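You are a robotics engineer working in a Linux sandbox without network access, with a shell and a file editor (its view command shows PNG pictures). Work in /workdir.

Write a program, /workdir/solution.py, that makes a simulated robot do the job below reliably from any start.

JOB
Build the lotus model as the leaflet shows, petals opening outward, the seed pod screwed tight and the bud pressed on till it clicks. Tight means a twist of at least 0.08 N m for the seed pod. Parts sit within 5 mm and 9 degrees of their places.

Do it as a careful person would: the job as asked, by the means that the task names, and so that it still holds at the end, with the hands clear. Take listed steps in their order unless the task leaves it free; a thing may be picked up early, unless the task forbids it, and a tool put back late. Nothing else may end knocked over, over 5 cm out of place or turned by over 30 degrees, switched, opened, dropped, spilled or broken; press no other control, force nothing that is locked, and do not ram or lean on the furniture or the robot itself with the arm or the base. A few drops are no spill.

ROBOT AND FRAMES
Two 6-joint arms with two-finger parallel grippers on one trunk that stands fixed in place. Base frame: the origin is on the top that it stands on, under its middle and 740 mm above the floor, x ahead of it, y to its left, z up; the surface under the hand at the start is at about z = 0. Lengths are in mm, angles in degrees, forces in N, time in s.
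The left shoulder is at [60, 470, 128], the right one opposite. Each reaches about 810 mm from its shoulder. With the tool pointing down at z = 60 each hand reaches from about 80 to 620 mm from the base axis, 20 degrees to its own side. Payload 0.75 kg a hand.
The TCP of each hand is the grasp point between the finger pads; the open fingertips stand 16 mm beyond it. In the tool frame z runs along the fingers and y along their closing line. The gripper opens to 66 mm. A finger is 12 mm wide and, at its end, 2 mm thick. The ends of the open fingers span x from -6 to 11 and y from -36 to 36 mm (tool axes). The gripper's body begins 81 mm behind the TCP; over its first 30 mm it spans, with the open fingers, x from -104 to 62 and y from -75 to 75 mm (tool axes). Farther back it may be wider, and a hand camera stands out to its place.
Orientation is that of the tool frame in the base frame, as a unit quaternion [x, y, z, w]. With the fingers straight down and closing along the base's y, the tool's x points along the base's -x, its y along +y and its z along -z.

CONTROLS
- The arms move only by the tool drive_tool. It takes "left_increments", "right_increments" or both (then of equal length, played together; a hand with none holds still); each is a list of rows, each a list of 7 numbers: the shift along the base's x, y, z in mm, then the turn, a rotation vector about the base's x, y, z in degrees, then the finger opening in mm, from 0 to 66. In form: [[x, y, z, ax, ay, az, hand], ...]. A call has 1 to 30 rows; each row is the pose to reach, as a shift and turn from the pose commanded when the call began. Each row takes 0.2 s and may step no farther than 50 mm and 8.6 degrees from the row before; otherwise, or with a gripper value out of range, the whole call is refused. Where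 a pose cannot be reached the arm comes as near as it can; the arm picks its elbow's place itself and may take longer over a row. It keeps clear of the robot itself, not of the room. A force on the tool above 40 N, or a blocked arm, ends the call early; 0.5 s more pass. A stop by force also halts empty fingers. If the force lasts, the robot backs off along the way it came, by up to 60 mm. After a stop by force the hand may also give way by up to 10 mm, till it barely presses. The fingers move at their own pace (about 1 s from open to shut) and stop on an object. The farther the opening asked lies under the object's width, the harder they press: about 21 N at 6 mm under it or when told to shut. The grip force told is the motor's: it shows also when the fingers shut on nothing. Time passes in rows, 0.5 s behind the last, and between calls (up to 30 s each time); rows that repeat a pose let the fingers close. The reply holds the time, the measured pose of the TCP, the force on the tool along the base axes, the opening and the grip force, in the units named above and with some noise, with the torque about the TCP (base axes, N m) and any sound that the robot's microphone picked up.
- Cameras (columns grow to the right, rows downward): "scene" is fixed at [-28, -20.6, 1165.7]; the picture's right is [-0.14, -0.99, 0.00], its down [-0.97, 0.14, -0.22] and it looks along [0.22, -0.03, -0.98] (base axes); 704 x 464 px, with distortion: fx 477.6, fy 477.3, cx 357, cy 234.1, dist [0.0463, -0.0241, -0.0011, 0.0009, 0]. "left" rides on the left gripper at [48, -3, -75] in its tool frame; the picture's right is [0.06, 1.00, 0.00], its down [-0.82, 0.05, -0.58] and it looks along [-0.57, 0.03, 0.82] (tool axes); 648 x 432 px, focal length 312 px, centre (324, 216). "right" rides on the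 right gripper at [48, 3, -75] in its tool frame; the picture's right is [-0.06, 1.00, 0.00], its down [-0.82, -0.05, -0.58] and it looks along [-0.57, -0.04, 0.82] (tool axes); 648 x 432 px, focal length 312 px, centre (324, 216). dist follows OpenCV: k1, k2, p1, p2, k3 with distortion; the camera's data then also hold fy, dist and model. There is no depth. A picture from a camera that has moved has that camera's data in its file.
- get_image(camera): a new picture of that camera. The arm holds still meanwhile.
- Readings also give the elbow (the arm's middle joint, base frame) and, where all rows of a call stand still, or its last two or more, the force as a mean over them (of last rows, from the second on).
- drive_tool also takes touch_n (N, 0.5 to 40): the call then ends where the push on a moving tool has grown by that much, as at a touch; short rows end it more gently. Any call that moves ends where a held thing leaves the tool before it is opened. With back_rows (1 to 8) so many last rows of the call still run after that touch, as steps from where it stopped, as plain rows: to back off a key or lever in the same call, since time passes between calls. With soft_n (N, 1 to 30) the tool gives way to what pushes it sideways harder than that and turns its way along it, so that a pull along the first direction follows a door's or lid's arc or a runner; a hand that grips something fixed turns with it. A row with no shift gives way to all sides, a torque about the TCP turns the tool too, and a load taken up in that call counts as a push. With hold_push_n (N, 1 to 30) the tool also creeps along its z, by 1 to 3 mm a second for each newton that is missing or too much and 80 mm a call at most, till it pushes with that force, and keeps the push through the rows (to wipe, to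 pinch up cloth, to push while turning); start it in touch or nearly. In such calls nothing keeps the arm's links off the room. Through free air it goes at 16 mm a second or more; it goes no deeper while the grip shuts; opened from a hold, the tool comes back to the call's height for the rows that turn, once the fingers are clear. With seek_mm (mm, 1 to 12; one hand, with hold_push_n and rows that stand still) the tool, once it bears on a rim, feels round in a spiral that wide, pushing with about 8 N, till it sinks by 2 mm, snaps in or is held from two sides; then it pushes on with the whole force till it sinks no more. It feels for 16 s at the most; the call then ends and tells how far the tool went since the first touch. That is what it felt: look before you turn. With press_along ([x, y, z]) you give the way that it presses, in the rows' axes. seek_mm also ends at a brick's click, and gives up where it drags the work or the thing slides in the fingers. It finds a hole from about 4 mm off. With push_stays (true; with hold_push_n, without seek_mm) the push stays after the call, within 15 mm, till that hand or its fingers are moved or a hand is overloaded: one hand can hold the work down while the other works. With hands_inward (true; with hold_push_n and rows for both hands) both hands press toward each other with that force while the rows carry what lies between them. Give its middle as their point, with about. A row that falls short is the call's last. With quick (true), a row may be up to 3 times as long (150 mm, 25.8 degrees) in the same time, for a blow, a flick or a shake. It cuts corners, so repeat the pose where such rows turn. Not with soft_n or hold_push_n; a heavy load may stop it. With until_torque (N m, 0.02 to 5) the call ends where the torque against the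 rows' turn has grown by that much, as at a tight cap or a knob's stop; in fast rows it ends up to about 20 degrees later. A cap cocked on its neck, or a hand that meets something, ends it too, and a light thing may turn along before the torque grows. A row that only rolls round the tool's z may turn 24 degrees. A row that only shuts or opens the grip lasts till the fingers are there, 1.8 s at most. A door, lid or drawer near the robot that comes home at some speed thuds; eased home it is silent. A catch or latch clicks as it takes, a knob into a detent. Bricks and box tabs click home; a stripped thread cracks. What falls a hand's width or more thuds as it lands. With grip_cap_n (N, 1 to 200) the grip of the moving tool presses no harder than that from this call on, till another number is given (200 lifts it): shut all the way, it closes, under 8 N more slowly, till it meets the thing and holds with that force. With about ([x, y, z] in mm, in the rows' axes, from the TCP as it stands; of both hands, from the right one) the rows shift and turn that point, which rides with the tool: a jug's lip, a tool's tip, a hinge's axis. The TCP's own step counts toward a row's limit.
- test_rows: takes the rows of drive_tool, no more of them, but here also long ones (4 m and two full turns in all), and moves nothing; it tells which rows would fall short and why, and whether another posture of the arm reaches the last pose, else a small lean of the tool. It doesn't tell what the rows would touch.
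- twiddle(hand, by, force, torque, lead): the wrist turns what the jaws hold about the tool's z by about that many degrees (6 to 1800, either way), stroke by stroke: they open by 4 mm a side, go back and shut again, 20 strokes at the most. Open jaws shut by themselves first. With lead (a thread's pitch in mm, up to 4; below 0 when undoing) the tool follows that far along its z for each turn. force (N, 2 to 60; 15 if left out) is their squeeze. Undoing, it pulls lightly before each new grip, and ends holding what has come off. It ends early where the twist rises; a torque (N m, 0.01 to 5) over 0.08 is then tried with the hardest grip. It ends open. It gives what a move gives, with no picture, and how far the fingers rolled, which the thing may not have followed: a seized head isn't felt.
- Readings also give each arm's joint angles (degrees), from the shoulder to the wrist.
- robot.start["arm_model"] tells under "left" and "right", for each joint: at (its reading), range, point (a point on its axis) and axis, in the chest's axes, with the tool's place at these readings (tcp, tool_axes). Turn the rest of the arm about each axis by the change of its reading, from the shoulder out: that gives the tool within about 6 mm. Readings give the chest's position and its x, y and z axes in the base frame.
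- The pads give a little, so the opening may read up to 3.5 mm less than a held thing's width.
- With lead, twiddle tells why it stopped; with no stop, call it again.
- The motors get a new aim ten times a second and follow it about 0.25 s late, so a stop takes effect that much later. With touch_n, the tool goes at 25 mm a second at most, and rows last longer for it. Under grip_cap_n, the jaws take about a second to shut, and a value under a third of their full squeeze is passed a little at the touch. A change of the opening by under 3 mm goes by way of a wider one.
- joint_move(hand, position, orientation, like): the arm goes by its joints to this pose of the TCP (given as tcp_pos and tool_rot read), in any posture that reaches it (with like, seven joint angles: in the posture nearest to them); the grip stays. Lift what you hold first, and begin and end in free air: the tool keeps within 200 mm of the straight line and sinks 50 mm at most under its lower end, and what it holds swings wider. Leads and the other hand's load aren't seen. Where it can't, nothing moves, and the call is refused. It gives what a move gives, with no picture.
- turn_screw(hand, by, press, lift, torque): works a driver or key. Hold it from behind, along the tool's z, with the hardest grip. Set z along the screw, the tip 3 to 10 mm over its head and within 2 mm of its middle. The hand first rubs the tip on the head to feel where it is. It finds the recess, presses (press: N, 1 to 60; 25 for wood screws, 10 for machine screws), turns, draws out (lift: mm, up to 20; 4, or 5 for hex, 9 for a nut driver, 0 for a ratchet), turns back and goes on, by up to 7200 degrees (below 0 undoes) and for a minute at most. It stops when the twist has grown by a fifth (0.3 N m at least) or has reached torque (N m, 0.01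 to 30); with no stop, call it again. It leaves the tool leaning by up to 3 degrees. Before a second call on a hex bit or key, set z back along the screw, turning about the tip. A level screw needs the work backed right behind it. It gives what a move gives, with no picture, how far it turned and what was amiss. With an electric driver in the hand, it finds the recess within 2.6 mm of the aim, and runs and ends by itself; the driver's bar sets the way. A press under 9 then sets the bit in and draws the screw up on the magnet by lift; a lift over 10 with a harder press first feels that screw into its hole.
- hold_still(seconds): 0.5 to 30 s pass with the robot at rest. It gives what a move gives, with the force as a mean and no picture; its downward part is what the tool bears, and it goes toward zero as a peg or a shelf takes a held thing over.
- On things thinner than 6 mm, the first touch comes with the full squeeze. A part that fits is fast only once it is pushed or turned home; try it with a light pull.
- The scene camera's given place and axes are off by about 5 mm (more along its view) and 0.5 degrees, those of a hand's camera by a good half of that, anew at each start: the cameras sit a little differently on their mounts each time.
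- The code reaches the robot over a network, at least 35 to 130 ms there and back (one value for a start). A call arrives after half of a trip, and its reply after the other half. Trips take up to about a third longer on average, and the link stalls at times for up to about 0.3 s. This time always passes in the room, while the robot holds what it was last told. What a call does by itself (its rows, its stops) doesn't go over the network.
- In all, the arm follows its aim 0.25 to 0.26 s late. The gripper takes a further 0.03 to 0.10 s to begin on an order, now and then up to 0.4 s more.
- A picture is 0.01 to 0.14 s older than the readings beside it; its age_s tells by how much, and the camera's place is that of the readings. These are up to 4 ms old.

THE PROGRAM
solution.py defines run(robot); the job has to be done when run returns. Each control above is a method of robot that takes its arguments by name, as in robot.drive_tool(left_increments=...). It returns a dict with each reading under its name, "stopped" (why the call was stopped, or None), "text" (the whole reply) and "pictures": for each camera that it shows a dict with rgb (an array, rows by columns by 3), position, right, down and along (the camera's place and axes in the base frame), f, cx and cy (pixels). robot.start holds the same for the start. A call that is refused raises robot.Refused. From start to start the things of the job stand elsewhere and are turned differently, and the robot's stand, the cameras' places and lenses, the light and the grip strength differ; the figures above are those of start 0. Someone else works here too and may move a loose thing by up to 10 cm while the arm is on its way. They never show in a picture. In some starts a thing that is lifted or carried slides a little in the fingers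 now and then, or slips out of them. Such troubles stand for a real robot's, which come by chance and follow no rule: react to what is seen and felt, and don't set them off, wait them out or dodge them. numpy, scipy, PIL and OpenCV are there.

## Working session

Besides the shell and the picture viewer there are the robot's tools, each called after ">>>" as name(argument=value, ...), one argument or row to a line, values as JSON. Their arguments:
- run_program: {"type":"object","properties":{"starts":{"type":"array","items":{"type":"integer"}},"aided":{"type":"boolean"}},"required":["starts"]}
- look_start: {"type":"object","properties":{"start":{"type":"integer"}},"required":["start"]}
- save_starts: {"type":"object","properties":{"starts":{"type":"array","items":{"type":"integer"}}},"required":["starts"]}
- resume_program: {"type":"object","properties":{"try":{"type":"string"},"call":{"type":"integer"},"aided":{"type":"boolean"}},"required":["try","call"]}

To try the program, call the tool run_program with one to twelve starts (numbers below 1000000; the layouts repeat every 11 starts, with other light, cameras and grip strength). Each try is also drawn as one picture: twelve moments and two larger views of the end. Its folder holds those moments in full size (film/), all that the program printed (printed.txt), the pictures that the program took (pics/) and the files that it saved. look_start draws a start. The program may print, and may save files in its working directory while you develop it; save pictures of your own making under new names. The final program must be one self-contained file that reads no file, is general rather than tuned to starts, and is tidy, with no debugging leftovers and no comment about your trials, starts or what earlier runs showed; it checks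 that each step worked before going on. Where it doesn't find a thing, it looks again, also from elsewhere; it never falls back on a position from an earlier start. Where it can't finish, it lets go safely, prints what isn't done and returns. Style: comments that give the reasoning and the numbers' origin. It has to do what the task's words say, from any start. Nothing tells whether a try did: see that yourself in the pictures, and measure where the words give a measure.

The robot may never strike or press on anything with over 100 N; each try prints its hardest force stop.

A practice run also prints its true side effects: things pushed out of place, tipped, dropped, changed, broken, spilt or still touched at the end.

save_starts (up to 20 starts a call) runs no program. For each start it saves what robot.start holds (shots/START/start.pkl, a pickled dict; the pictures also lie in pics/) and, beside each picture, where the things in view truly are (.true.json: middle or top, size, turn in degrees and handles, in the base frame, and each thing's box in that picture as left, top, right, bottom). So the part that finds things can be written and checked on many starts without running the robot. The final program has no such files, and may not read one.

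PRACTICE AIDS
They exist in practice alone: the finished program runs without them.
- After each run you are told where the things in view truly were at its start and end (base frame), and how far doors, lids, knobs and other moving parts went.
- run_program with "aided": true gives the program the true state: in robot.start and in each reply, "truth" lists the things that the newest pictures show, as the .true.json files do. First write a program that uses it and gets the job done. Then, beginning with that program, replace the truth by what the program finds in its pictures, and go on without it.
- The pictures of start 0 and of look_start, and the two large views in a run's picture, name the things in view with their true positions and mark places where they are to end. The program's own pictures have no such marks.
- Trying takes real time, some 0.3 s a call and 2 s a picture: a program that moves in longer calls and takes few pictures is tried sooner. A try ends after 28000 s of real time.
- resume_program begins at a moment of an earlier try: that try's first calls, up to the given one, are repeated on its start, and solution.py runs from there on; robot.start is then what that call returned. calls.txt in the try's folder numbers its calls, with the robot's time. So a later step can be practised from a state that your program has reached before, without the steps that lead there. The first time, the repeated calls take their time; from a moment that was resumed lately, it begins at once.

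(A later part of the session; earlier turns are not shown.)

```bash
cd /workdir; cat src/45_parts.py src/50_seeing.py
```

```text
# ---------------------------------------------------------------- the parts
# All sizes are measured on the parts in close pictures.  A part's origin is the middle of its foot,
# and its z points up when it sits in the model.

def circle(at, radius, sides, z):
    return lathe([(radius, z)], sides, at)[0]


def block(x, y, deep, wide, bottom, top):
    return prism([(z, x - deep / 2, x + deep / 2, y - wide / 2, y + wide / 2) for z in (bottom, top)])


def slot_frame(radius, angle):
    return turned(Z, angle) @ pose((radius, 0, HUB_TOP))


BASE_TOP = 26.0
HOLES = {"stem": (-30.0, 12.0), "leaf": (33.8, -45.8), "stalk": (79.0, 24.0)}
HUB_TOP, POST_TOP, STUD_TOP, STALK_SHOULDER, STALK_TOP = 93.6, 107.7, 115.6, 135.0, 143.0
SLOTS = {"large": [slot_frame(27.53, 30 + 60 * k) for k in range(6)],
         "small": [slot_frame(17.82, 60 * k) for k in range(6)]}
SLOT_MOUTH = np.array([(2.72, -5.22, 0), (2.72, 5.22, 0), (-2.72, 5.22, 0), (-2.72, -5.22, 0)])


class Blade:
    """A petal: a cupped blade on a flat tab.  The blade leans toward +x, its hollow side facing -x."""
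    STATIONS = np.array([0, .1, .2, .3, .4, .5, .6, .7, .8, .88, .95, 1])
    THICK, TAB_THICK, TAB_WIDE = 2.4, 3.4, 8.85

    def __init__(self, tab, knee, length, lean, cup, half_widths):
        self.tab, self.cup, self.half_widths = tab, cup, half_widths
        self.share = np.linspace(0, 1, 101)
        self.lean = np.polyval(lean, self.share - 0.5) * RAD
        steps = np.stack([np.sin(self.lean), 0 * self.lean, np.cos(self.lean)], 1) * length / 100
        self.spine = [knee[0], 0, knee[1]] + np.cumsum(steps, 0) - steps

    def cut(self, share, across):
        """Points of the hollow face at this share of the length (across: -1 to 1), and its normal there."""
        k = int(round(share * 100))
        normal = np.array([-math.cos(self.lean[k]), 0, math.sin(self.lean[k])])
        y = np.asarray(across, float) * np.interp(share, self.STATIONS, self.half_widths)
        return self.spine[k] + np.outer(y, Y) + np.outer(np.polyval(self.cup, share - 0.5) * y ** 2, normal), normal

    def shape(self):
        cuts = [self.cut(share, np.linspace(-1, 1, 7)) for share in self.STATIONS]
        rings = np.array([np.vstack([face - normal * self.THICK, face[::-1]]) for face, normal in cuts])
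        tab = [(z, -self.TAB_THICK / 2, self.TAB_THICK / 2, -self.TAB_WIDE / 2, self.TAB_WIDE / 2) for z in (0, self.tab)]
        return Shape([prism(tab), capped(rings)], back=X)


BLADES = {"large": Blade(16.5, (-1.26, 16.1), 78.2, (-11.7, -33.8, 54.5), (0.0021, 0.0142),
                         (4.8, 10.35, 15.5, 20.1, 23.5, 25.25, 24.95, 22.35, 17.6, 12.2, 6.2, 0.3)),
          "small": Blade(16.5, (-0.96, 15.8), 65.3, (-9.9, -30.1, 25.9), (0.0013, 0.0145),
                         (5.3, 8.35, 11.3, 13.9, 15.8, 16.65, 16.3, 14.55, 11.45, 7.95, 4.1, 0.3))}

SHAPES = {
    "base": Shape([lathe([(0, 0), (100, 0), (100, 23.6), (97.6, BASE_TOP), (0, BASE_TOP)], 64, squash=0.76)],
                  [circle(HOLES["stem"], 9.76, 6, BASE_TOP), circle(HOLES["leaf"], 5.5, 16, BASE_TOP),
                   circle(HOLES["stalk"], 6.7, 16, BASE_TOP)]),
    "leaf": Shape([lathe([(0, 0), (3.9, 0), (3.9, 43), (44.4, 49.2), (44.4, 50.9), (8.66, 46.5), (8.66, 58.1),
                          (7.5, 61.6), (4.3, 65.1), (0, 66.2)], 40)], back=-Z),
    "stem": Shape([lathe([(0, 0), (7.9, 0), (7.9, 21.8), (0, 21.8)], 6),
                   lathe([(6.2, 21.8), (6.2, 79.6), (29.3, 79.6), (32.9, 83.2), (32.9, 92.7), (31.9, HUB_TOP), (7.9, HUB_TOP),
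                          (7.9, 106.7), (6.9, POST_TOP), (2.75, POST_TOP), (2.75, 114.8), (1.9, STUD_TOP), (0, STUD_TOP)], 40)],
                  [apply(slot, SLOT_MOUTH) for slots in SLOTS.values() for slot in slots]),
    "ring": Shape([lathe([(8.4, 0), (12.2, 0), (12.2, 12.3), (17.8, 23.7), (15.8, 23.7), (11.7, 14.3), (8.4, 14.3), (8.4, 0)], 24)]),
    "pod": Shape([lathe([(0, 0), (9.65, 0), (9.65, 8), (15.85, 20.8), (15.85, 30.6), (14.75, 31.7), (0, 31.7)], 24)]),
    "stalk": Shape([lathe([(0, 0), (4.9, 0), (4.9, STALK_SHOULDER), (2.95, STALK_SHOULDER), (2.95, 142), (1.95, STALK_TOP),
                           (0, STALK_TOP)], 16)]),
    "bud": Shape([lathe([(0, 0), (8.45, 0), (8.45, 9.1), (14, 15.1), (16.6, 25.5), (16.5, 32), (14.6, 38.1), (12.5, 44.1),
                         (8.7, 50.1), (5.1, 55.1), (0, 60.4)], 24)]),
    "large": BLADES["large"].shape(), "small": BLADES["small"].shape(),
    # The trays carry two slotted rails and blocks with a hole; the leaflet leans back by 30 degrees.
    "left tray": Shape([block(0, 0, 220, 300, 0, 8), block(-85, 41.5, 24, 188, 8, 24), block(15, 41.5, 24, 188, 8, 24),
                        block(60.5, -112, 32, 32, 8, 30)], blocky=True),
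    "right tray": Shape([block(0, 0, 220, 300, 0, 8), block(-70, -55, 24, 156, 8, 24), block(15, -55, 24, 156, 8, 24),
                         block(62, 98, 32, 32, 8, 30), block(88, -20, 32, 32, 8, 30)], blocky=True),
    "leaflet": Shape([prism([(0, 0, 190, -210, 210), (267, 154, 157, -210, 210)])]),
    # The robot's own fixed parts: the room round an arm's foot that test_rows keeps a hand out of, and the camera's pole.
    "foot": Shape([lathe([(0, 0), (108, 0), (113, 35), (114, 85), (57, 87), (57, 152), (0, 152)], 24)]),
    "pole": Shape([lathe([(0, 0), (58, 0), (58, 25), (40, 45), (40, 700), (0, 700)], 12)])}


NAMES = {"base": "base", "leaf": "leaf", "stem": "flower stem", "ring": "stamen ring", "pod": "seed pod", "large": "large petal",
         "small": "small petal", "stalk": "bud stalk", "bud": "bud"}
FINGERTIPS = np.array([3.0, 0, 12])        # the middle of the patch that holds, in the tool frame


def finger_cut(z):
    """A finger's cut at this height in the tool frame: x from, x to, how far its pad falls back, its thickness."""
    back = 16 - z
    return -2 - 0.32 * back, 8.2 + 0.28 * back, 0.09 * back, np.interp(back, (0, 24, 46, 68, 82), (1.7, 10, 17.5, 21, 24))


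@functools.lru_cache(None)
def fingers(opening):
    """The two fingers in the tool frame: they taper to 10 x 1.7 mm, and their pads toe in by 5 degrees."""
    cuts = [(z, *finger_cut(z)) for z in (-66, -52, -30, -8, 16)]
    rings = prism([(z, low, high, opening / 2 + pad, opening / 2 + pad + thick) for z, low, high, pad, thick in cuts])
    return Shape([rings, (rings * [1, -1, 1])[:, ::-1]])


# ---------------------------------------------------------------- colours and edges

def table_colour(views):
    """The table's colour to this camera.  It is the commonest greyish one, and serves as its white."""
    pixels = np.concatenate([view.rgb[5:130:5, ::5].reshape(-1, 3) for view in views]).astype(float)
    red, green, blue = np.log(pixels + 5).T
    greyish = (abs(red - green + 0.06) < 0.17) & (abs(blue - green) < 0.2) & (abs(pixels.max(1) - 142) < 98)
    return np.median(pixels[greyish], axis=0)


def view_white(view):
    """The table's colour in this picture: the exposure changes from one picture to the next."""
    if view.white is None:
        red, green, blue = np.log(view.rgb[::6, ::6].reshape(-1, 3) / view.arm.white + 0.05).T
        table = (abs(red - green) < 0.05) & (abs(blue - green) < 0.05) & (green > -0.7)
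        level = np.percentile(green[table], 60) if table.sum() > 200 else 0.05
        view.white = (view.arm.white * (math.exp(level) - 0.05)).astype(np.float32)
    return view.white


def colours(view, rgb, names):
    """How much these pixels look like each named colour, from 0 to 1.

    The measures are logarithms of ratios to the table's colour, which shade changes little.  Each ramp
    runs between what the table or the wood shows and what the parts show.
    """
    red, green, blue = np.moveaxis(np.log(rgb / view_white(view) + np.float32(0.05)), -1, 0)
    warm, cold = red - green, blue - green
    rules = {
        "petal": lambda: ramp(warm + cold + 0.3 * np.minimum(red, blue), 0.08, 0.17) * ramp(cold, -0.2, -0.1),
        "cream": lambda: ramp(blue, -0.1, 0.15) * ramp(warm, -0.03, 0.04),
        "pale": lambda: ramp(warm, 0, 0.06) * ramp(cold, -0.36, -0.26) * ramp(green, -1.7, -1.3),
        "green": lambda: ramp(warm + cold, -0.25, -0.5) * ramp(warm, 0.02, -0.1) * ramp(cold, -0.05, -0.2),
        "yellow": lambda: ramp(warm + cold, -0.2, -0.4) * ramp(warm, -0.1, -0.02) * ramp(cold, -0.35, -0.6),
        "blue": lambda: ramp(cold - warm, 0.08, 0.25),
        "wood": lambda: ramp(warm - cold, 0.15, 0.3) * ramp(abs(warm + cold + 0.1), 0.45, 0.25),
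        "dark": lambda: ramp(green, -0.6, -0.8) * ramp(abs(warm - cold), 0.25, 0.15) * ramp(warm + cold, -0.4, -0.2)}
    return [rules[name]() for name in names]


PAINT = {"base": ["blue"], "leaf": ["green"], "stem": ["green"], "stalk": ["green"], "ring": ["yellow"],
         "pod": ["yellow"], "bud": ["petal", "green", "yellow"], "large": ["petal"], "small": ["petal"],
         "left tray": ["wood"], "right tray": ["wood"], "leaflet": ["cream", "petal"]}
CREAM = 26                             # up to this height a petal is cream, not pink


class Thing:
    """A part or a fixture.  Its pose is given in the frame of its holder: an arm, another part or none."""

    def __init__(self, kind, where, holder=None):
        self.kind, self.shape, self.pose, self.holder = kind, SHAPES[kind], where, holder
        self.support, self.seen = 0.0, 0       # how well the latest pictures bore it out, and how much they showed
        self.grasp = None                      # how a hand holds it
        self.seat = None                       # where it belongs on its carrier, once it is mounted
        self.flaw = None                       # what is amiss with it there

    @property
    def middle(self):
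        return apply(self.place(), self.shape.centre)

    def place(self, view=None):
        """Its pose in the base frame, now or when the picture was taken."""
        return self.pose if self.holder is None else self.holder.place(view) @ self.pose

    def carriers(self):
        """Itself and whatever it moves with."""
        if isinstance(self.holder, Thing):
            return [self] + self.holder.carriers()
        return [self, self.holder] if self.holder else [self]

    def pass_to(self, holder):
        where = self.place()
        self.pose, self.holder, self.seat = where if holder is None else inverse(holder.place()) @ where, holder, None

    def pivot(self):
        """The point about which it is apt to turn, in its holder's frame: the fingertips, its seat or its middle."""
        if isinstance(self.holder, Arm):
            return FINGERTIPS
        return apply(self.pose, self.shape.centre) if self.seat is None else self.seat[:3, 3] + Z * 8


def blockers(view, things):
    """Shapes, with their poses, that may hide something in this picture."""
    hands = [(fingers(round(opening)), view.tools[arm]) for arm, (_, opening) in view.hands.items()]
    return hands + [(thing.shape, thing.place(view)) for thing in things]


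def unhidden(eye, points, shapes):
    shown = np.ones(len(points), bool)
    rays = unit(points - eye)
    for shape, where in shapes:
        middle = apply(where, shape.centre) - eye
        near = shown & (middle @ middle - np.maximum(rays @ middle, 0) ** 2 < shape.radius ** 2)
        if near.any():
            back = inverse(where)
            shown[near] = ~shape.hides(apply(back, eye), apply(back, points[near]))
    return shown


class Edges:
    """The likeliest edges in a picture near a thing's outline, three for each point of it."""

    def __init__(self, view, thing, where, shapes, reach):
        kind, shape = thing.kind, thing.shape
        scale = view.f / norm(apply(where, shape.centre) - view.eye)
        points, across, sort = shape.outline(apply(inverse(where), view.eye), max(3.0 / scale, shape.radius / 28))
        points, across = apply(where, points), across @ where[:3, :3].T
        kept = view.frames(points)
        nearer = points + 2 * unit(view.eye - points)
        margin = across * 2 / scale                # an edge right beside a blocker can't be told from the blocker's
        kept[kept] = unhidden(view.eye, np.vstack([(nearer + margin)[kept], (nearer - margin)[kept]]), shapes).reshape(2, -1).all(0)
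        self.points, self.across, self.sort = points[kept], across[kept], sort[kept]
        self.count = int(kept.sum())
        if not self.count:
            return
        pixels = view.project(self.points)
        along = unit(view.project(self.points + 0.1 * np.cross(self.across, unit(self.points - view.eye))) - pixels)
        normal = along[:, ::-1] * [1, -1]
        self.scale = ((view.project(self.points + 0.1 * self.across) - pixels) * normal).sum(1) / 0.1
        normal *= np.sign(self.scale)[:, None]
        self.scale = np.abs(self.scale)
        self.reach = max(2.0, reach * float(np.median(self.scale)))
        step = max(0.5, self.reach / 12)
        steps = np.arange(-round(self.reach / step) - 6, round(self.reach / step) + 7) * step
        line = pixels[:, None] + steps[:, None] * normal[:, None]
        rgb = sum(view.sample(line + k * along[:, None]).astype(np.float32) for k in (-1, 0, 1)) / 3
        own = np.minimum(np.sum(colours(view, rgb, PAINT[kind]), axis=0), 1)
        if kind in BLADES:
            pale = apply(inverse(where), self.points)[:, 2] < CREAM
            own[pale] = np.maximum(own[pale], colours(view, rgb[pale], ["cream"])[0])
            if thing.holder:                # its shaded side is greyish: too common a colour to search by, but fit to follow
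                own = np.maximum(own, 0.7 * colours(view, rgb, ["pale"])[0])
        rgb /= view_white(view)
        shades = np.dstack([rgb.mean(2), rgb[..., 0] - rgb[..., 1], rgb[..., 2] - rgb[..., 1]])
        slope = (2 * (shades[:, 6:-4] - shades[:, 4:-6]) + 1.5 * (shades[:, 7:-3] - shades[:, 3:-7])) / (10 * step)
        steep = np.linalg.norm(slope, axis=2)
        before, here, after = steep[:, :-2], steep[:, 1:-1], steep[:, 2:]
        inside, outside = (own[:, :-12] + own[:, 2:-10]) / 2, (own[:, 10:-2] + own[:, 12:]) / 2
        # Off a contour the part's colour ends; into a hole it gets darker.
        fitting = np.choose(self.sort[:, None], [(0.1 + 0.9 * inside) * (1 - (0.8 if reach > 2 else 0.5) * outside), 0.1 + 0.4 * inside,
                                                 np.where(slope[:, 1:-1, 0] < 0, 1.0, 0.25)])
        weight = ((here > before) & (here >= after)) * fitting * here ** 2 / (here ** 2 + (0.02 / step) ** 2)
        offset = steps[6:-6] + step * 0.5 * (before - after) / np.minimum(before - 2 * here + after, -1e-6)
        best = np.argsort(-weight, axis=1)[:, :3]
        self.weights, self.offsets = np.take_along_axis(weight, best, 1), np.take_along_axis(offset, best, 1)

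    def nearest(self, moved, spread):
        """For an outline that has moved so far (px): where each point's edge lies, and how sure that is."""
        chance = self.weights * np.exp(-0.5 * ((self.offsets - moved[:, None]) / spread) ** 2)
        total = chance.sum(1)
        return (chance * self.offsets).sum(1) / (total + 1e-9), total / (total + 0.1)

    def borne_out(self, moved):
        """For each point of the contour and the holes, how well an edge meets it, from 0 to 1."""
        spread = np.maximum(0.45 + 0.1 * self.scale[:, None], 0.22 * self.reach)
        met = np.minimum(self.weights / 0.35, 1) * np.exp(-0.5 * ((self.offsets - moved[:, None]) / spread) ** 2)
        return met.max(1)[self.sort != 1]


COARSE, FINE = (9, 6, 4, 2.5, 1.5, 1), (2.5, 1.5, 1, 0.6)      # mm searched to each side, round by round


def fit(spreads, views, others, rounds=FINE, riders=(), loose=()):
    """Moves things till their outlines, and those of the `riders` on them, lie on the edges in the pictures.

    `spreads` gives, per thing, how far its pose may be off, or off its seat: x, y, z in mm, and turns in degrees
    about its pivot.  Each camera may be a little off too, those in `loose` by more.  Sets each thing's `support`,
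    the share of its contour that the pictures bear out, and `seen`, the count of contour points in view.
    """
    things = list(spreads)
    drawn, size = things + [rider for rider in riders if rider not in things], 6 * len(things)
    firsts = [thing.pose if thing.seat is None else thing.seat for thing in things]
    pivots = [thing.pivot() for thing in things]
    prior = 1 / np.concatenate([spreads[thing] for thing in things]
                               + [[2.0 if view in loose else 0.25] * 3 for view in views]) ** 2
    so_far = np.concatenate([twist_between(pose(pivot), thing.pose @ inverse(first) @ pose(pivot))
                             for thing, first, pivot in zip(things, firsts, pivots)] + [view.shift for view in views])
    for reach in rounds:
        found, shifts = [], so_far[size:].reshape(-1, 3)
        for k, view in enumerate(views):
            for thing in drawn:
                stands = view.arm not in thing.carriers()           # else it keeps its place before this camera
                shapes = blockers(view, [other for other in dict.fromkeys([*others, *drawn]) if other is not thing])
                edges = Edges(view, thing, shifted(thing.place(view), stands * shifts[k]), shapes, reach)
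                if not edges.count:
                    continue
                effect = np.zeros((edges.count, len(prior)))
                effect[:, size + 3 * k:size + 3 * k + 3] = stands * edges.across
                for i, mover in enumerate(things):
                    if mover in thing.carriers():
                        frame = mover.holder.place(view) if mover.holder else np.eye(4)
                        axes, lever = frame[:3, :3], edges.points - apply(frame, pivots[i] + so_far[6 * i:6 * i + 3])
                        effect[:, 6 * i:6 * i + 6] = np.c_[edges.across @ axes, np.cross(lever, edges.across) @ axes * RAD]
                found.append((thing, edges, effect * edges.scale[:, None]))
        step = np.zeros(len(prior))
        for narrowing in (0.6, 0.45, 0.35, 0.28):
            normal, target = np.diag(prior), -prior * so_far
            for _, edges, effect in found:
                spread = edges.reach * narrowing
                offset, sure = edges.nearest(effect @ step, spread)
                weighted = effect.T * sure / (0.5 + spread ** 2) / max(1, reach)       # far edges err together
                normal, target = normal + weighted @ effect, target + weighted @ offset
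            step = np.linalg.solve(normal, target)
        so_far = so_far + step
        for i, thing in enumerate(things):
            thing.pose = turned_about(firsts[i], pivots[i], so_far[6 * i:6 * i + 6])
    for view, shift in zip(views, so_far[size:].reshape(-1, 3)):
        view.shift = shift * (view in loose)
    for thing in drawn:
        borne = np.concatenate([edges.borne_out(effect @ step) for owner, edges, effect in found if owner is thing] + [[]])
        thing.seen, thing.support = len(borne), float(borne.sum() / max(len(borne), 40))
    DEBUG_FIT(things, views, normal, shifts)


def joint_support(things):
    """The share of all their contours that the latest fit bore out."""
    return sum(thing.support * max(thing.seen, 40) for thing in things) / max(sum(thing.seen for thing in things), 40)


def best_views(views, thing, others, count):
    """The pictures that show the most of a thing."""
    def worth(view):
        points = apply(thing.place(view), thing.shape.probes)
        points = points[view.frames(points)]
        if len(points) < 3:
            return 0
        points += (view.eye - points) * 0.01
        return unhidden(view.eye, points, blockers(view, [other for other in others if other is not thing])).sum() ** 2 / norm(points.mean(0) - view.eye) ** 1.5
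    worths = np.array([worth(view) for view in views])
    return [views[k] for k in np.argsort(-worths)[:count] if worths[k] > 0.12 * worths.max()]
```

```bash
cd /workdir; cat src/55_finding.py src/60_room.py
```

```text
# ---------------------------------------------------------------- finding things

CELL = 4.0
VOTERS = ("petal", "green", "yellow", "blue", "wood")
# Tilts about its own y in which a part comes to rest: standing, lying or upside down.
RESTS = {"base": (0,), "leaf": (0, 48, 159), "stem": (0, 72, 146), "stalk": (0, 90), "ring": (0, 30, 60, 180),
         "pod": (0, 73, 180), "bud": (0, 65, 90), "large": (42, 22, 60, 0, -140), "small": (67, 48, 86, 0, -115),
         "left tray": (0,), "right tray": (0,)}
FIXTURES = ["left tray", "right tray", "base"]     # these stand level on the table; a part may lie on them
LEDGES = {"base": BASE_TOP, "leaf": 52, "stem": 88}        # from what height on a fallen part may lie on these in the model
YAWS = {"base": range(0, 360, 10), "left tray": (0,), "right tray": (0,)}
CONVINCING = 0.63                       # a pose of the wrong kind gets a support of 0.6 at most


class Votes:
    """For each cell of a box, the share of the pictures that show each colour in its direction."""

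    def __init__(self, views, low, high, known):
        self.low = np.array(low, float)
        size = np.ceil((high - self.low) / CELL).astype(int) + 1
        sums = np.zeros((size[2], size[1], size[0], len(VOTERS) + 1), np.float32)
        for view in views:
            *shares, dark = colours(view, cv2.pyrDown(view.rgb), VOTERS + ("dark",))
            clear = (1 - dark) * self.uncovered(view, [thing for thing in known if not self.beneath(thing)])
            layers = np.dstack([share * clear for share in shares] + [clear]).astype(np.float32)
            lens = np.array([[view.f / 2, 0, view.centre[0] / 2], [0, view.f / 2, view.centre[1] / 2], [0, 0, 1]])
            lens = lens @ view.camera[:3, :3].T
            for k in range(size[2]):
                flat_map = lens @ np.c_[X * CELL, Y * CELL, self.low + Z * k * CELL - view.eye]
                ahead = np.add.outer(flat_map[2, 1] * np.arange(size[1]), flat_map[2, 0] * np.arange(size[0])) + flat_map[2, 2]
                near = ((ahead > 40) * (250 / np.maximum(ahead, 200)) ** 2).astype(np.float32)      # near pictures count more
                sums[k] += near[..., None] * cv2.warpPerspective(layers, flat_map, (size[0], size[1]),
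                                                                 flags=cv2.INTER_LINEAR | cv2.WARP_INVERSE_MAP)
        self.shares = (sums[..., :-1] / (sums[..., -1:] + 0.3)).transpose(3, 2, 1, 0)

    def beneath(self, thing):
        """Whether a part in this box may lie on the thing, which is then mere background."""
        return "tray" in thing.kind or self.low[2] >= LEDGES.get(thing.kind, np.inf)

    @staticmethod
    def uncovered(view, known):
        """Where the picture, at half its size, shows neither the fingers nor a part already found."""
        mask = np.ones(((view.rgb.shape[0] + 1) // 2, (view.rgb.shape[1] + 1) // 2), np.uint8)
        for shape, where in blockers(view, known):
            corners = apply(where, shape.corners)
            corners = corners[((corners - view.eye) @ view.camera[:3, 2]).min(1) > 5]
            for quad in np.clip(view.project(corners) / 2, -9999, 9999).round().astype(np.int32):
                cv2.fillConvexPoly(mask, quad, 0)
        return cv2.erode(mask, np.ones((3, 3), np.uint8))

    def of(self, kind):
        return np.minimum(sum(self.shares[VOTERS.index(name)] for name in PAINT[kind]), 1)

    def cells(self, points):
        return tuple(np.clip(np.rint((points[..., k] - self.low[k]) / CELL).astype(int), 0, self.shares.shape[k + 1] - 1)
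                     for k in range(3))

    def erase(self, thing):
        """Takes back the votes that a part accounts for: its own cells and the blur above and below them."""
        mask = np.zeros(self.shares.shape[1:], bool)
        mask[self.cells(apply(thing.pose, thing.shape.skin(3)[0]))] = True
        mask = ndimage.maximum_filter(mask, (3, 3, 11))
        for name in PAINT[thing.kind]:
            self.shares[VOTERS.index(name)][mask] = 0


@functools.lru_cache(None)
def stencils(kind, tilt):
    """For a part resting at this tilt, at each yaw: its pose, points on it and points round it, about its middle."""
    shape, rot = SHAPES[kind], spin(Y * tilt)
    points, normals = shape.skin(max(3.0, shape.radius / 12))
    on = (points - shape.centre) @ rot.T
    lift = -on[:, 2].min() * Z
    if kind in BLADES:
        points, normals, on = (each[points[:, 2] > CREAM] for each in (points, normals, on))
    ways = unit(np.array([flat(angle) for angle in range(0, 360, 12)]) / np.ptp(on, axis=0))       # evenly round a long part too
    around = on[(on @ ways.T).argmax(0)] + 9 * ways
    on = on[(normals @ rot[2] > -0.2) & (~shape.hides(rot[2] * 900, points + 2 * rot[2]) | (kind == "stalk"))]
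    on = on[np.linspace(0, len(on) - 1, 60).astype(int)]
    yaws = YAWS.get(kind, (0,) if tilt in (0, 180) and kind not in BLADES else range(0, 360, 15))
    turns = [spin(Z * yaw) for yaw in yaws]
    return (np.array([pose(lift - turn @ rot @ shape.centre, turn @ rot) for turn in turns]),
            np.array([on @ turn.T + lift for turn in turns]), np.array([around @ turn.T + lift for turn in turns]))


def guesses(votes, kind, spot):
    """For each way to rest, the poses near a spot in which the part best fills its colour's votes, with scores."""
    share, floor, wide, chosen = votes.of(kind), votes.low[2], min(SHAPES[kind].radius / 2.5, 28), []
    for tilt in RESTS[kind]:
        frames, on, around = stencils(kind, tilt)
        places = np.tile(np.r_[spot[:2], floor + 4], (len(frames), 1))
        for step in (wide, wide, wide / 2.2, wide / 5):
            tried = places[:, None] + [(x * step, y * step, z) for x in (-1, 0, 1) for y in (-1, 0, 1) for z in (-4, 4)]
            tried[..., 2] = np.clip(tried[..., 2], floor, 0 if kind in FIXTURES else floor + 26)
            values = (share[votes.cells(tried[:, :, None] + on[:, None])].mean(2)
                      - 0.7 * share[votes.cells(tried[:, :, None] + around[:, None])].mean(2))
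            places, scores = tried[np.arange(len(frames)), values.argmax(1)], values.max(1)
        opposite = np.where(frames[:, :2, 1] @ frames[scores.argmax(), :2, 1] < -0.5, scores, -1)
        for k in {scores.argmax(), opposite.argmax() if opposite.max() > 0 else scores.argmax()}:
            chosen.append((scores[k] + 0.04 * (tilt == RESTS[kind][0]), kind, shifted(frames[k], places[k])))
    return sorted(chosen, key=lambda guess: -guess[0])[:6]


def credit(thing):
    """How far to believe a fitted pose: its support, less for sinking into the table or floating above the trays' rails."""
    lowest = apply(thing.pose, thing.shape.corners)[..., 2].min()
    return thing.support - 0.03 * max(0, -3 - lowest) - 0.1 * (lowest > 28)


def contest(options, views, known):
    """Fits rival poses round by round, each time dropping the worse ones; returns the winner."""
    widest, spread = ((20, 14), [15, 15, 3, 1, 1, 15]) if options[0].kind in FIXTURES else ((), [10, 10, 6, 12, 12, 20])
    for rounds, count, kept in ((widest + COARSE[:2], 3, 7), (COARSE[2:4], 4, 3), (FINE, 7, 1)):
        shown = best_views(views, options[0], known, count)
        for thing in options:
            fit({thing: spread}, shown, known, rounds)
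        options = sorted(options, key=lambda thing: -credit(thing))[:kept]
        DEBUG_FIND('    options', *['%s %.2f' % (thing.kind, credit(thing)) for thing in options])
        options = [thing for thing in options if credit(thing) >= credit(options[0]) - 0.2]
    return options[0]


def identify(votes, kinds, spot, views, known):
    """The parts that the pictures bear out at a spot: a convincing one, or else the best pose of each kind."""
    options = sorted((guess for kind in kinds for guess in guesses(votes, kind, spot)), key=lambda guess: -guess[0])
    options, rivals = [guess for guess in options if guess[0] > max(0.2, 0.6 * options[0][0])], []
    while options and not any(credit(thing) > CONVINCING for thing in rivals):
        rivals.append(settle_doubts(contest([Thing(kind, where) for _, kind, where in options], views, known), views, known))
        options = [guess for guess in options if guess[1] != rivals[-1].kind]
    return rivals


def settle_doubts(thing, views, known):
    """Tries the poses that only details tell from this one: the base's ends, the stem's slots, the faces of leaf and petals."""
    changes = {"base": [turned(Z, 180)], "stem": [turned(Z, 20), turned(Z, 40)],
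               "stalk": [pose(Z * -8), pose(Z * 8)], "leaf": [pose(Z * 100) @ turned(X, 180)]}.get(thing.kind, [])
    if thing.kind == "bud":             # its round body tells little of its tilt: it may well stand upright
        changes = [inverse(thing.pose) @ pose(thing.middle - Z * height) for height in (30, 35)]
    if "tray" in thing.kind and thing.support < 0.55:
        changes = [pose(flat(angle) * 24) for angle in range(0, 360, 60)]
    if thing.kind in BLADES:
        spine = BLADES[thing.kind].spine
        along, middle = unit(spine[-1] - spine[10]), spine[50] * 0.4 + (spine[0] + spine[-1]) * 0.3
        changes = [pose(middle) @ turned(along, 180) @ pose(-middle)]
        if thing.support < 0.75:
            changes += [pose(along * 10), pose(along * -10), pose(middle) @ turned(np.cross(along, Y), 180) @ pose(-middle)]
    return contest([thing] + [Thing(thing.kind, thing.pose @ change) for change in changes], views, known) if changes else thing


def search(wanted, views, known, low, high):
    """Looks within a box for the wanted kinds (a list, with repeats); returns the things found."""
    votes, wanted, found = Votes(views, low, high, known), list(wanted), []

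    def accept(candidates, shares, least):
        for thing, cell in sorted(candidates, key=lambda candidate: -credit(candidate[0])):
            twice = any(other.kind == thing.kind and norm(other.middle - thing.middle) < 15 for other in known + found)
            if thing.kind in wanted and credit(thing) > least and shares[cell] > 0.1 and not twice:
                found.append(thing)
                wanted.remove(thing.kind)
                votes.erase(thing)
                shares[cell] = 0

    for colour in ("wood", "blue", "green", "yellow", "petal"):
        shares, kinds = votes.shares[VOTERS.index(colour)], {kind for kind in wanted if PAINT[kind][0] == colour}
        if not kinds:
            continue
        blur = min(SHAPES[kind].radius if kind != "stalk" else 10 for kind in kinds) / 3.5 / CELL
        strength = ndimage.gaussian_filter(shares[..., :8 if colour != "green" else None], (blur, blur, 1.5))
        heat = strength.max(2)
        peaks = np.argwhere((heat == ndimage.maximum_filter(heat, 2 * round(2 * blur) + 3)) & (heat > 0.25))
        candidates = []                 # the doubtful ones wait, as their kind may fit better at another spot
        for peak in sorted(map(tuple, peaks), key=lambda each: -heat[each])[:len(wanted) + 8]:
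            cell = (*peak, strength[peak].argmax())
            if kinds & set(wanted) and shares[cell] > 0.1:
                DEBUG_FIND('  spot', colour, votes.low + np.multiply(cell, CELL), heat[peak])
                rivals = identify(votes, sorted(kinds & set(wanted)), votes.low + np.multiply(cell, CELL), views, known + found)
                candidates += [(thing, cell) for thing in rivals]
                accept(candidates, shares, CONVINCING)
        accept(candidates, shares, 0.42)
    return found


def find_leaflet(points, views):
    """Most of the raised features lie on the leaflet's print, which leans back by 30 degrees."""
    points = points[points[:, 2] > 35]
    best = np.zeros(0, bool)
    for yaw in np.arange(-30, 30, 0.5):
        depth = points @ flat(yaw) - points[:, 2] * math.tan(30 * RAD)
        on = abs(depth - np.median(depth)) < 3
        if on.sum() > best.sum():
            best, turn, foot = on, yaw, np.median(depth)
    if best.sum() < 40:
        raise Failed("the leaflet was not found")
    side = np.percentile(points[best] @ flat(turn + 90), [1, 99]).mean()
    leaflet = Thing("leaflet", turned(Z, turn) @ pose((foot, side, 0)))
    fit({leaflet: [1, 15, 1, 0.2, 0.2, 0.5]}, best_views(views, leaflet, [], 8), [], (16, 12) + COARSE[:4])
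    return leaflet


# ---------------------------------------------------------------- keeping clear

def beads(start, end, radius, count):
    return [(*point, radius) for point in np.linspace(start, end, count)]


@functools.lru_cache(None)
def hand_balls(opening):
    """Balls (x, y, z, radius) in the tool frame that fill the fingers and the hand's body."""
    balls = []
    for z in (15, 12, 8, 3, -3, -11, -21, -34, -50, -66):
        low, high, pad, thick = finger_cut(z)
        radius = max(1.2, 0.55 * thick)
        for side in (-1, 1):
            y = side * (opening / 2 + pad + thick / 2)
            balls += beads((low + 0.8 * radius, y, z), (high - 0.8 * radius, y, z), radius, 4 if z > 10 else 3)
    for x in (-17, 13):                                              # the rail that the fingers run on
        balls += beads((x, -60, -98), (x, 60, -98), 25, 5)
    for z in (-102, -132):                                           # the motor, on the side away from the camera
        balls += beads((-84, 0, z), (-40, 0, z), 35, 3)
    balls += [(50, 0, -80, 19), (42, 0, -104, 23)]                   # the camera
    balls += beads((0, 0, -135), (0, 0, -200), 41, 3)
    return np.array(balls, float)


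def arm_balls(arm, joints):
    """Balls along the upper arm and forearm, for joint angles of shape (n, 6)."""
    _, axes, points = chain(arm.shoulder, joints + arm.offsets)
    shoulder, elbow, wrist = points[:, 1], points[:, 2], points[:, 4]
    ahead = np.cross(axes[:, 1], unit(elbow - shoulder))
    bend = elbow - CRANK * unit(ahead + unit(elbow - shoulder) * CRANK / UPPER)
    upper = np.linspace(shoulder, bend, 7, axis=1)[:, 2:]
    lower = np.linspace(elbow, wrist, 8, axis=1)
    return np.concatenate([upper, lower], 1), np.r_[[42] * 4, 48, 52, 45, 42, 42, 40, 40, 40, 42]


@functools.lru_cache(None)
def part_balls(kind):
    points = SHAPES[kind].skin(6.0)[0]
    return np.c_[points[::max(1, len(points) // 90)], np.full(len(points), 1.5)[::max(1, len(points) // 90)]]


def posed(tools, balls):
    """The balls' centres for each of the poses."""
    return np.einsum("nij,mj->nmi", tools[:, :3, :3], balls[:, :3]) + tools[:, None, :3, 3]


def gaps_to(shape, where, centres, radii, care):
    """How far each ball stays from a shape, up to `care`."""
    local = apply(inverse(where), centres)
    if shape.blocks is not None:
        beyond = np.maximum(shape.blocks[0] - local[..., None, :], local[..., None, :] - shape.blocks[1])
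        return np.minimum((np.linalg.norm(np.maximum(beyond, 0), axis=-1) + np.minimum(beyond.max(-1), 0)).min(-1) - radii, care)
    gaps = np.linalg.norm(np.maximum(abs(local - shape.centre) - shape.half, 0), axis=-1) - radii
    near = gaps < care
    gaps[near] = shape.tree.query(local[near], distance_upper_bound=care + 55)[0] - np.broadcast_to(radii, near.shape)[near]
    return np.minimum(gaps, care)


CAMERA, GAZE = np.array([48.0, 0, -75]), spin(Y * -18) @ Z      # in the tool frame; the gaze passes the fingertips


def looking_at(spot, distance, pitches):
    """Tool poses all round a spot in which the camera sees it from that far."""
    return np.array([hand_pose(spot, yaw, pitch) @ pose(-CAMERA - GAZE * distance) for yaw in range(0, 360, 15) for pitch in pitches])


class Room:
    """Everything that the arms must keep clear of, and ways round it."""
    CARE = 22.0                     # clearances beyond this are all the same
    GRAZE = 2.5                     # the fingertips may graze what a petal lies on: its rim is only 3 to 11 mm up

    def __init__(self, link):
        self.link, self.arms = link, link.arms
        self.feet = {arm: Thing("foot", pose(arm.shoulder * [1, 1, 0] + 4.5 * X)) for arm in self.arms}
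        self.things = [Thing("pole", pose()), *self.feet.values()]
        self.table, self.right_wall, self.back_wall = 0.0, -640.0, 700.0
        self.chance = np.random.default_rng(0)
        self.mishaps = []           # tool poses in which a grasp has failed

    def the(self, kind):
        return next((thing for thing in self.things if thing.kind == kind), None)

    def mishaps_at(self, thing):
        return sum(norm(tool[:3, 3] - thing.middle) < 45 for tool in self.mishaps)

    def model(self):
        """The base and all that is mounted on it."""
        return [thing for thing in self.things if self.the("base") in thing.carriers()]

    def gaps(self, centres, radii, skip=()):
        """The least clearance of each set of balls from the table, the walls and the things that no hand holds."""
        lifted = centres + np.outer(radii < 3, Z * self.GRAZE)
        gaps = np.min([lifted[..., 2] - self.table, centres[..., 1] - self.right_wall, self.back_wall - centres[..., 0]], axis=0)
        least = np.minimum((gaps - radii).min(1), self.CARE)
        low, high = (centres - radii[:, None]).min(1), (centres + radii[:, None]).max(1)
        for thing in self.things:
            if thing not in skip and isinstance(thing.carriers()[-1], Thing):
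                where, balls = thing.place(), lifted if thing.kind in FIXTURES else centres
                middle, half = apply(where, thing.shape.centre), abs(where[:3, :3]) @ thing.shape.half + self.CARE
                near = np.all((low < middle + half) & (high > middle - half), axis=1) & (least > -2)
                if near.any():
                    least[near] = np.minimum(least[near], gaps_to(thing.shape, where, balls[near], radii, self.CARE).min(1))
        return least

    def body(self, arm, joints, opening, load=None):
        """Centres and radii of the balls of the hand, its load (kind and pose in the tool frame) and the arm."""
        balls = hand_balls(round(opening))
        if load:
            held = part_balls(load[0])
            balls = np.vstack([np.c_[apply(load[1], held[:, :3]), held[:, 3]], balls])
        links, radii = arm_balls(arm, joints)
        return np.concatenate([posed(arm.tool_at(joints), balls), links], 1), np.r_[balls[:, 3], radii]

    def held_by(self, arm):
        return next((thing for thing in self.things if thing.holder is arm), None)

    def load(self, arm):
        thing = self.held_by(arm)
        return (thing.kind, thing.pose) if thing else None

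    def clearance(self, arm, joints, opening, load=None, skip=(), other=None):
        """The clearance at each of these joint angles; from the `other` arm too, as it now stands."""
        joints = np.reshape(joints, (-1, 6))
        centres, radii = self.body(arm, joints, opening, load)
        least = self.gaps(centres, radii, skip)
        # The robot keeps a hand off its arm's foot by the readings and aims, which lie up to 15 mm from the truth.
        foot, balls = self.feet[arm], hand_balls(round(opening))
        as_read = posed(chain(arm.shoulder, joints)[0], balls)
        least = np.minimum(least, gaps_to(foot.shape, foot.pose, as_read, balls[:, 3] + 5, self.CARE).min(1))
        # The hand can fold back against its own upper arm, whose five balls come thirteenth from last.
        apart = np.linalg.norm(centres[:, -40:-13, None] - centres[:, None, -13:-8], axis=3) - radii[-40:-13, None] - radii[-13:-8]
        least = np.minimum(least, apart.min((1, 2)))
        if other:
            theirs, sizes = self.body(other, other.joints[None], other.opening, self.load(other))
            if np.linalg.norm(centres[:, ::4, None] - theirs[0, ::4], axis=3).min() < 220:
                least = np.minimum(least, [(cdist(own, theirs[0]) - radii[:, None] - sizes).min() for own in centres])
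        return least

    def partner(self, arm):
        return self.arms[1 - self.arms.index(arm)]

    def route(self, arm, goal):
        """Joint angles by way of which the arm gets to the goal with room to spare (a lazy roadmap)."""
        start = arm.joints
        if not within_range(goal, give=4):
            raise Failed("the %s arm can't reach that far" % arm.name)
        state = (max(arm.opening, arm.gap), self.load(arm), (), self.partner(arm))
        nodes = [start, goal]
        ends = self.clearance(arm, nodes, *state)
        for joints, way in itertools.product(nodes[:2], (Z * 45, Z * 110, Z * 190, Z * 70 - flat(start[0]) * 70, Z * 70 - flat(goal[0]) * 70)):
            nodes.append(arm.joints_for(shifted(arm.tool_at(joints), way)))
        nodes += [np.r_[a[0], lean, bend, b[3], 80, b[5]] for a in nodes[:2] for b in nodes[:2] for lean, bend in ((-15, 90), (-35, 120))]
        for spare in (16, 16, 10, 6):
            nodes[2:] = [node for node in nodes[2:] if within_range(node)]
            points = np.array(nodes)
            points = points[np.r_[True, True, self.clearance(arm, points[2:], *state) > spare]]
            costs = np.linalg.norm((points[:, None] - points) * [1, 1, 1, 0.5, 0.6, 0.4], axis=2) + 8
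            checked = set()
            for _ in range(60):
                lengths, before = dijkstra(costs, indices=1, return_predecessors=True)
                if not np.isfinite(lengths[0]):
                    break
                order = [0]
                while order[-1] != 1:
                    order.append(before[order[-1]])
                for i, j in zip(order, order[1:]):
                    if (i, j) not in checked:
                        along = np.linspace(points[i], points[j], 3 + int(costs[i, j] / 2))
                        tcps = arm.tool_at(np.vstack([along, start, goal]))[:, :3, 3]
                        # At its ends the way may be as tight as they are, and widens from there.
                        allowed = np.minimum(spare, (ends - 0.7 + 0.12 * cdist(tcps[:-2], tcps[-2:])).min(1))
                        if np.any(self.clearance(arm, along, *state) < allowed):
                            costs[i, j] = costs[j, i] = 0
                            break
                        checked.add((i, j))
                else:
                    return list(points[order[1:]])
            share = self.chance.random((25, 1))
            nodes += list(start * share + goal * (1 - share) + [0, -15, 0, 0, 0, 0] + self.chance.normal(size=(25, 6)) * [15, 18, 22, 30, 25, 40])
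        raise Failed("no free way for the %s arm" % arm.name)

    def travel(self, arm, goal, rest=0):
        """Goes to these joint angles, slowing at each corner."""
        corners, rows = [arm.joints] + self.route(arm, goal), []
        for start, end in zip(corners, corners[1:]):
            if abs(end - start).max() > 0.05:
                rows += arm.paced([end], start=start)
        aims = arm.aims_along(rows or [goal])
        self.link.drive({arm: aims + aims[-1:] * rest})

    def park(self, arm):
        home = arm.joints_for(mirrored(arm, *HOME))
        if abs(arm.joints - home)[:3].max() > 8:
            self.travel(arm, home)

    def postures(self, arm, tools, opening, load=None, skip=(), margin=1.5):
        """For each tool pose a cost for strain and tight room; it is infinite where the pose can't be."""
        joints = arm.joints_for(np.asarray(tools))
        costs = strain(joints)
        able = np.isfinite(costs)
        if able.any():
            room = self.clearance(arm, joints[able], opening, load, skip)
            costs[able] += np.where(room > margin, 4 * ramp(room, margin + 6, margin) ** 2, np.inf)
        return costs

    def way_out(self, arm, joints, opening, length, skip=(), margin=1.0):
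        """A clear straight move of the open hand away from these joint angles, back along the fingers or upward."""
        tool = arm.tool_at(joints)
        inward = unit((arm.shoulder - tool[:3, 3]) * [1, 1, 0])
        for way in (-tool[:3, 2], unit(Z - tool[:3, 2]), Z, unit(Z - tool[:3, 2] + 0.5 * inward), unit(inward * 0.5 - tool[:3, 2])):
            path = arm.line(joints, shifted(tool, way * length))
            if path and self.clearance(arm, path, opening, skip=skip).min() > margin:
                return path
        return None

    def lookout(self, arm, points, busy, face=None):
        """Joint angles from which this hand watches the other at work, or None.

        The other arm goes through the joint angles `busy`.  The best place shows the most of the points, crosswise
        to the working hand's own camera, and looks squarely on the `face` (a normal) of a flat part.
        """
        other, spot = self.partner(arm), points.mean(0)
        tools = np.concatenate([looking_at(spot, distance, (-5, 10, 25, 40, 55)) for distance in (175, 215, 270)])
        costs, joints, eyes = self.postures(arm, tools, 66, margin=14) / 3, arm.joints_for(tools), posed(tools, CAMERA[None])[:, 0]
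        theirs, sizes = self.body(other, np.array(busy), 44)
        sights, own = unit(spot - eyes), unit(spot - apply(other.tool_at(busy[0]), CAMERA))
        costs += np.linalg.norm(eyes - spot, axis=1) / 60 + 4 * (sights @ own) ** 2 + self.chance.random(len(costs))
        if face is not None:
            costs += 6 * ramp(abs(sights @ face), 0.8, 0.2)
        shapes, best = [(thing.shape, thing.place()) for thing in self.things if thing.holder is not other], (np.inf, None)
        for k in np.argsort(costs):
            if costs[k] >= best[0]:
                break
            centres, radii = self.body(arm, joints[k:k + 1], 66)
            if min((cdist(centres[0], each) - radii[:, None] - sizes).min() for each in theirs) > 22:
                aside = np.linalg.norm(np.cross(unit(points - eyes[k])[:, None], theirs[0] - eyes[k]), axis=2)
                shown = unhidden(eyes[k], points + 2 * unit(eyes[k] - points), shapes) & (aside > sizes).all(1)
                best = min(best, (costs[k] + 8 * (1 - shown.mean()), joints[k]), key=lambda option: option[0])
        return best[1]

    def viewpoints(self, arm, spot, distance, count):
        """Joint angles from which the hand's camera sees a spot from different sides, in the order of its roll."""
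        tools = looking_at(spot, distance, (-5, 10, 25))
        costs, chosen = self.postures(arm, tools, 66, margin=15), []
        ways = tools[:, :3, :3] @ GAZE
        while len(chosen) < count and np.isfinite(costs).any():
            apart = cdist(ways, ways[chosen]).min(1) if chosen else np.linalg.norm(ways[:, :2], axis=1)
            chosen.append(np.argmin(costs - 8 * apart))
            costs[chosen[-1]] = np.inf
        found = sorted(arm.joints_for(tools[chosen]), key=lambda joints: joints[5])
        return found[::-1] if arm.joints[5] > 0 else found
```

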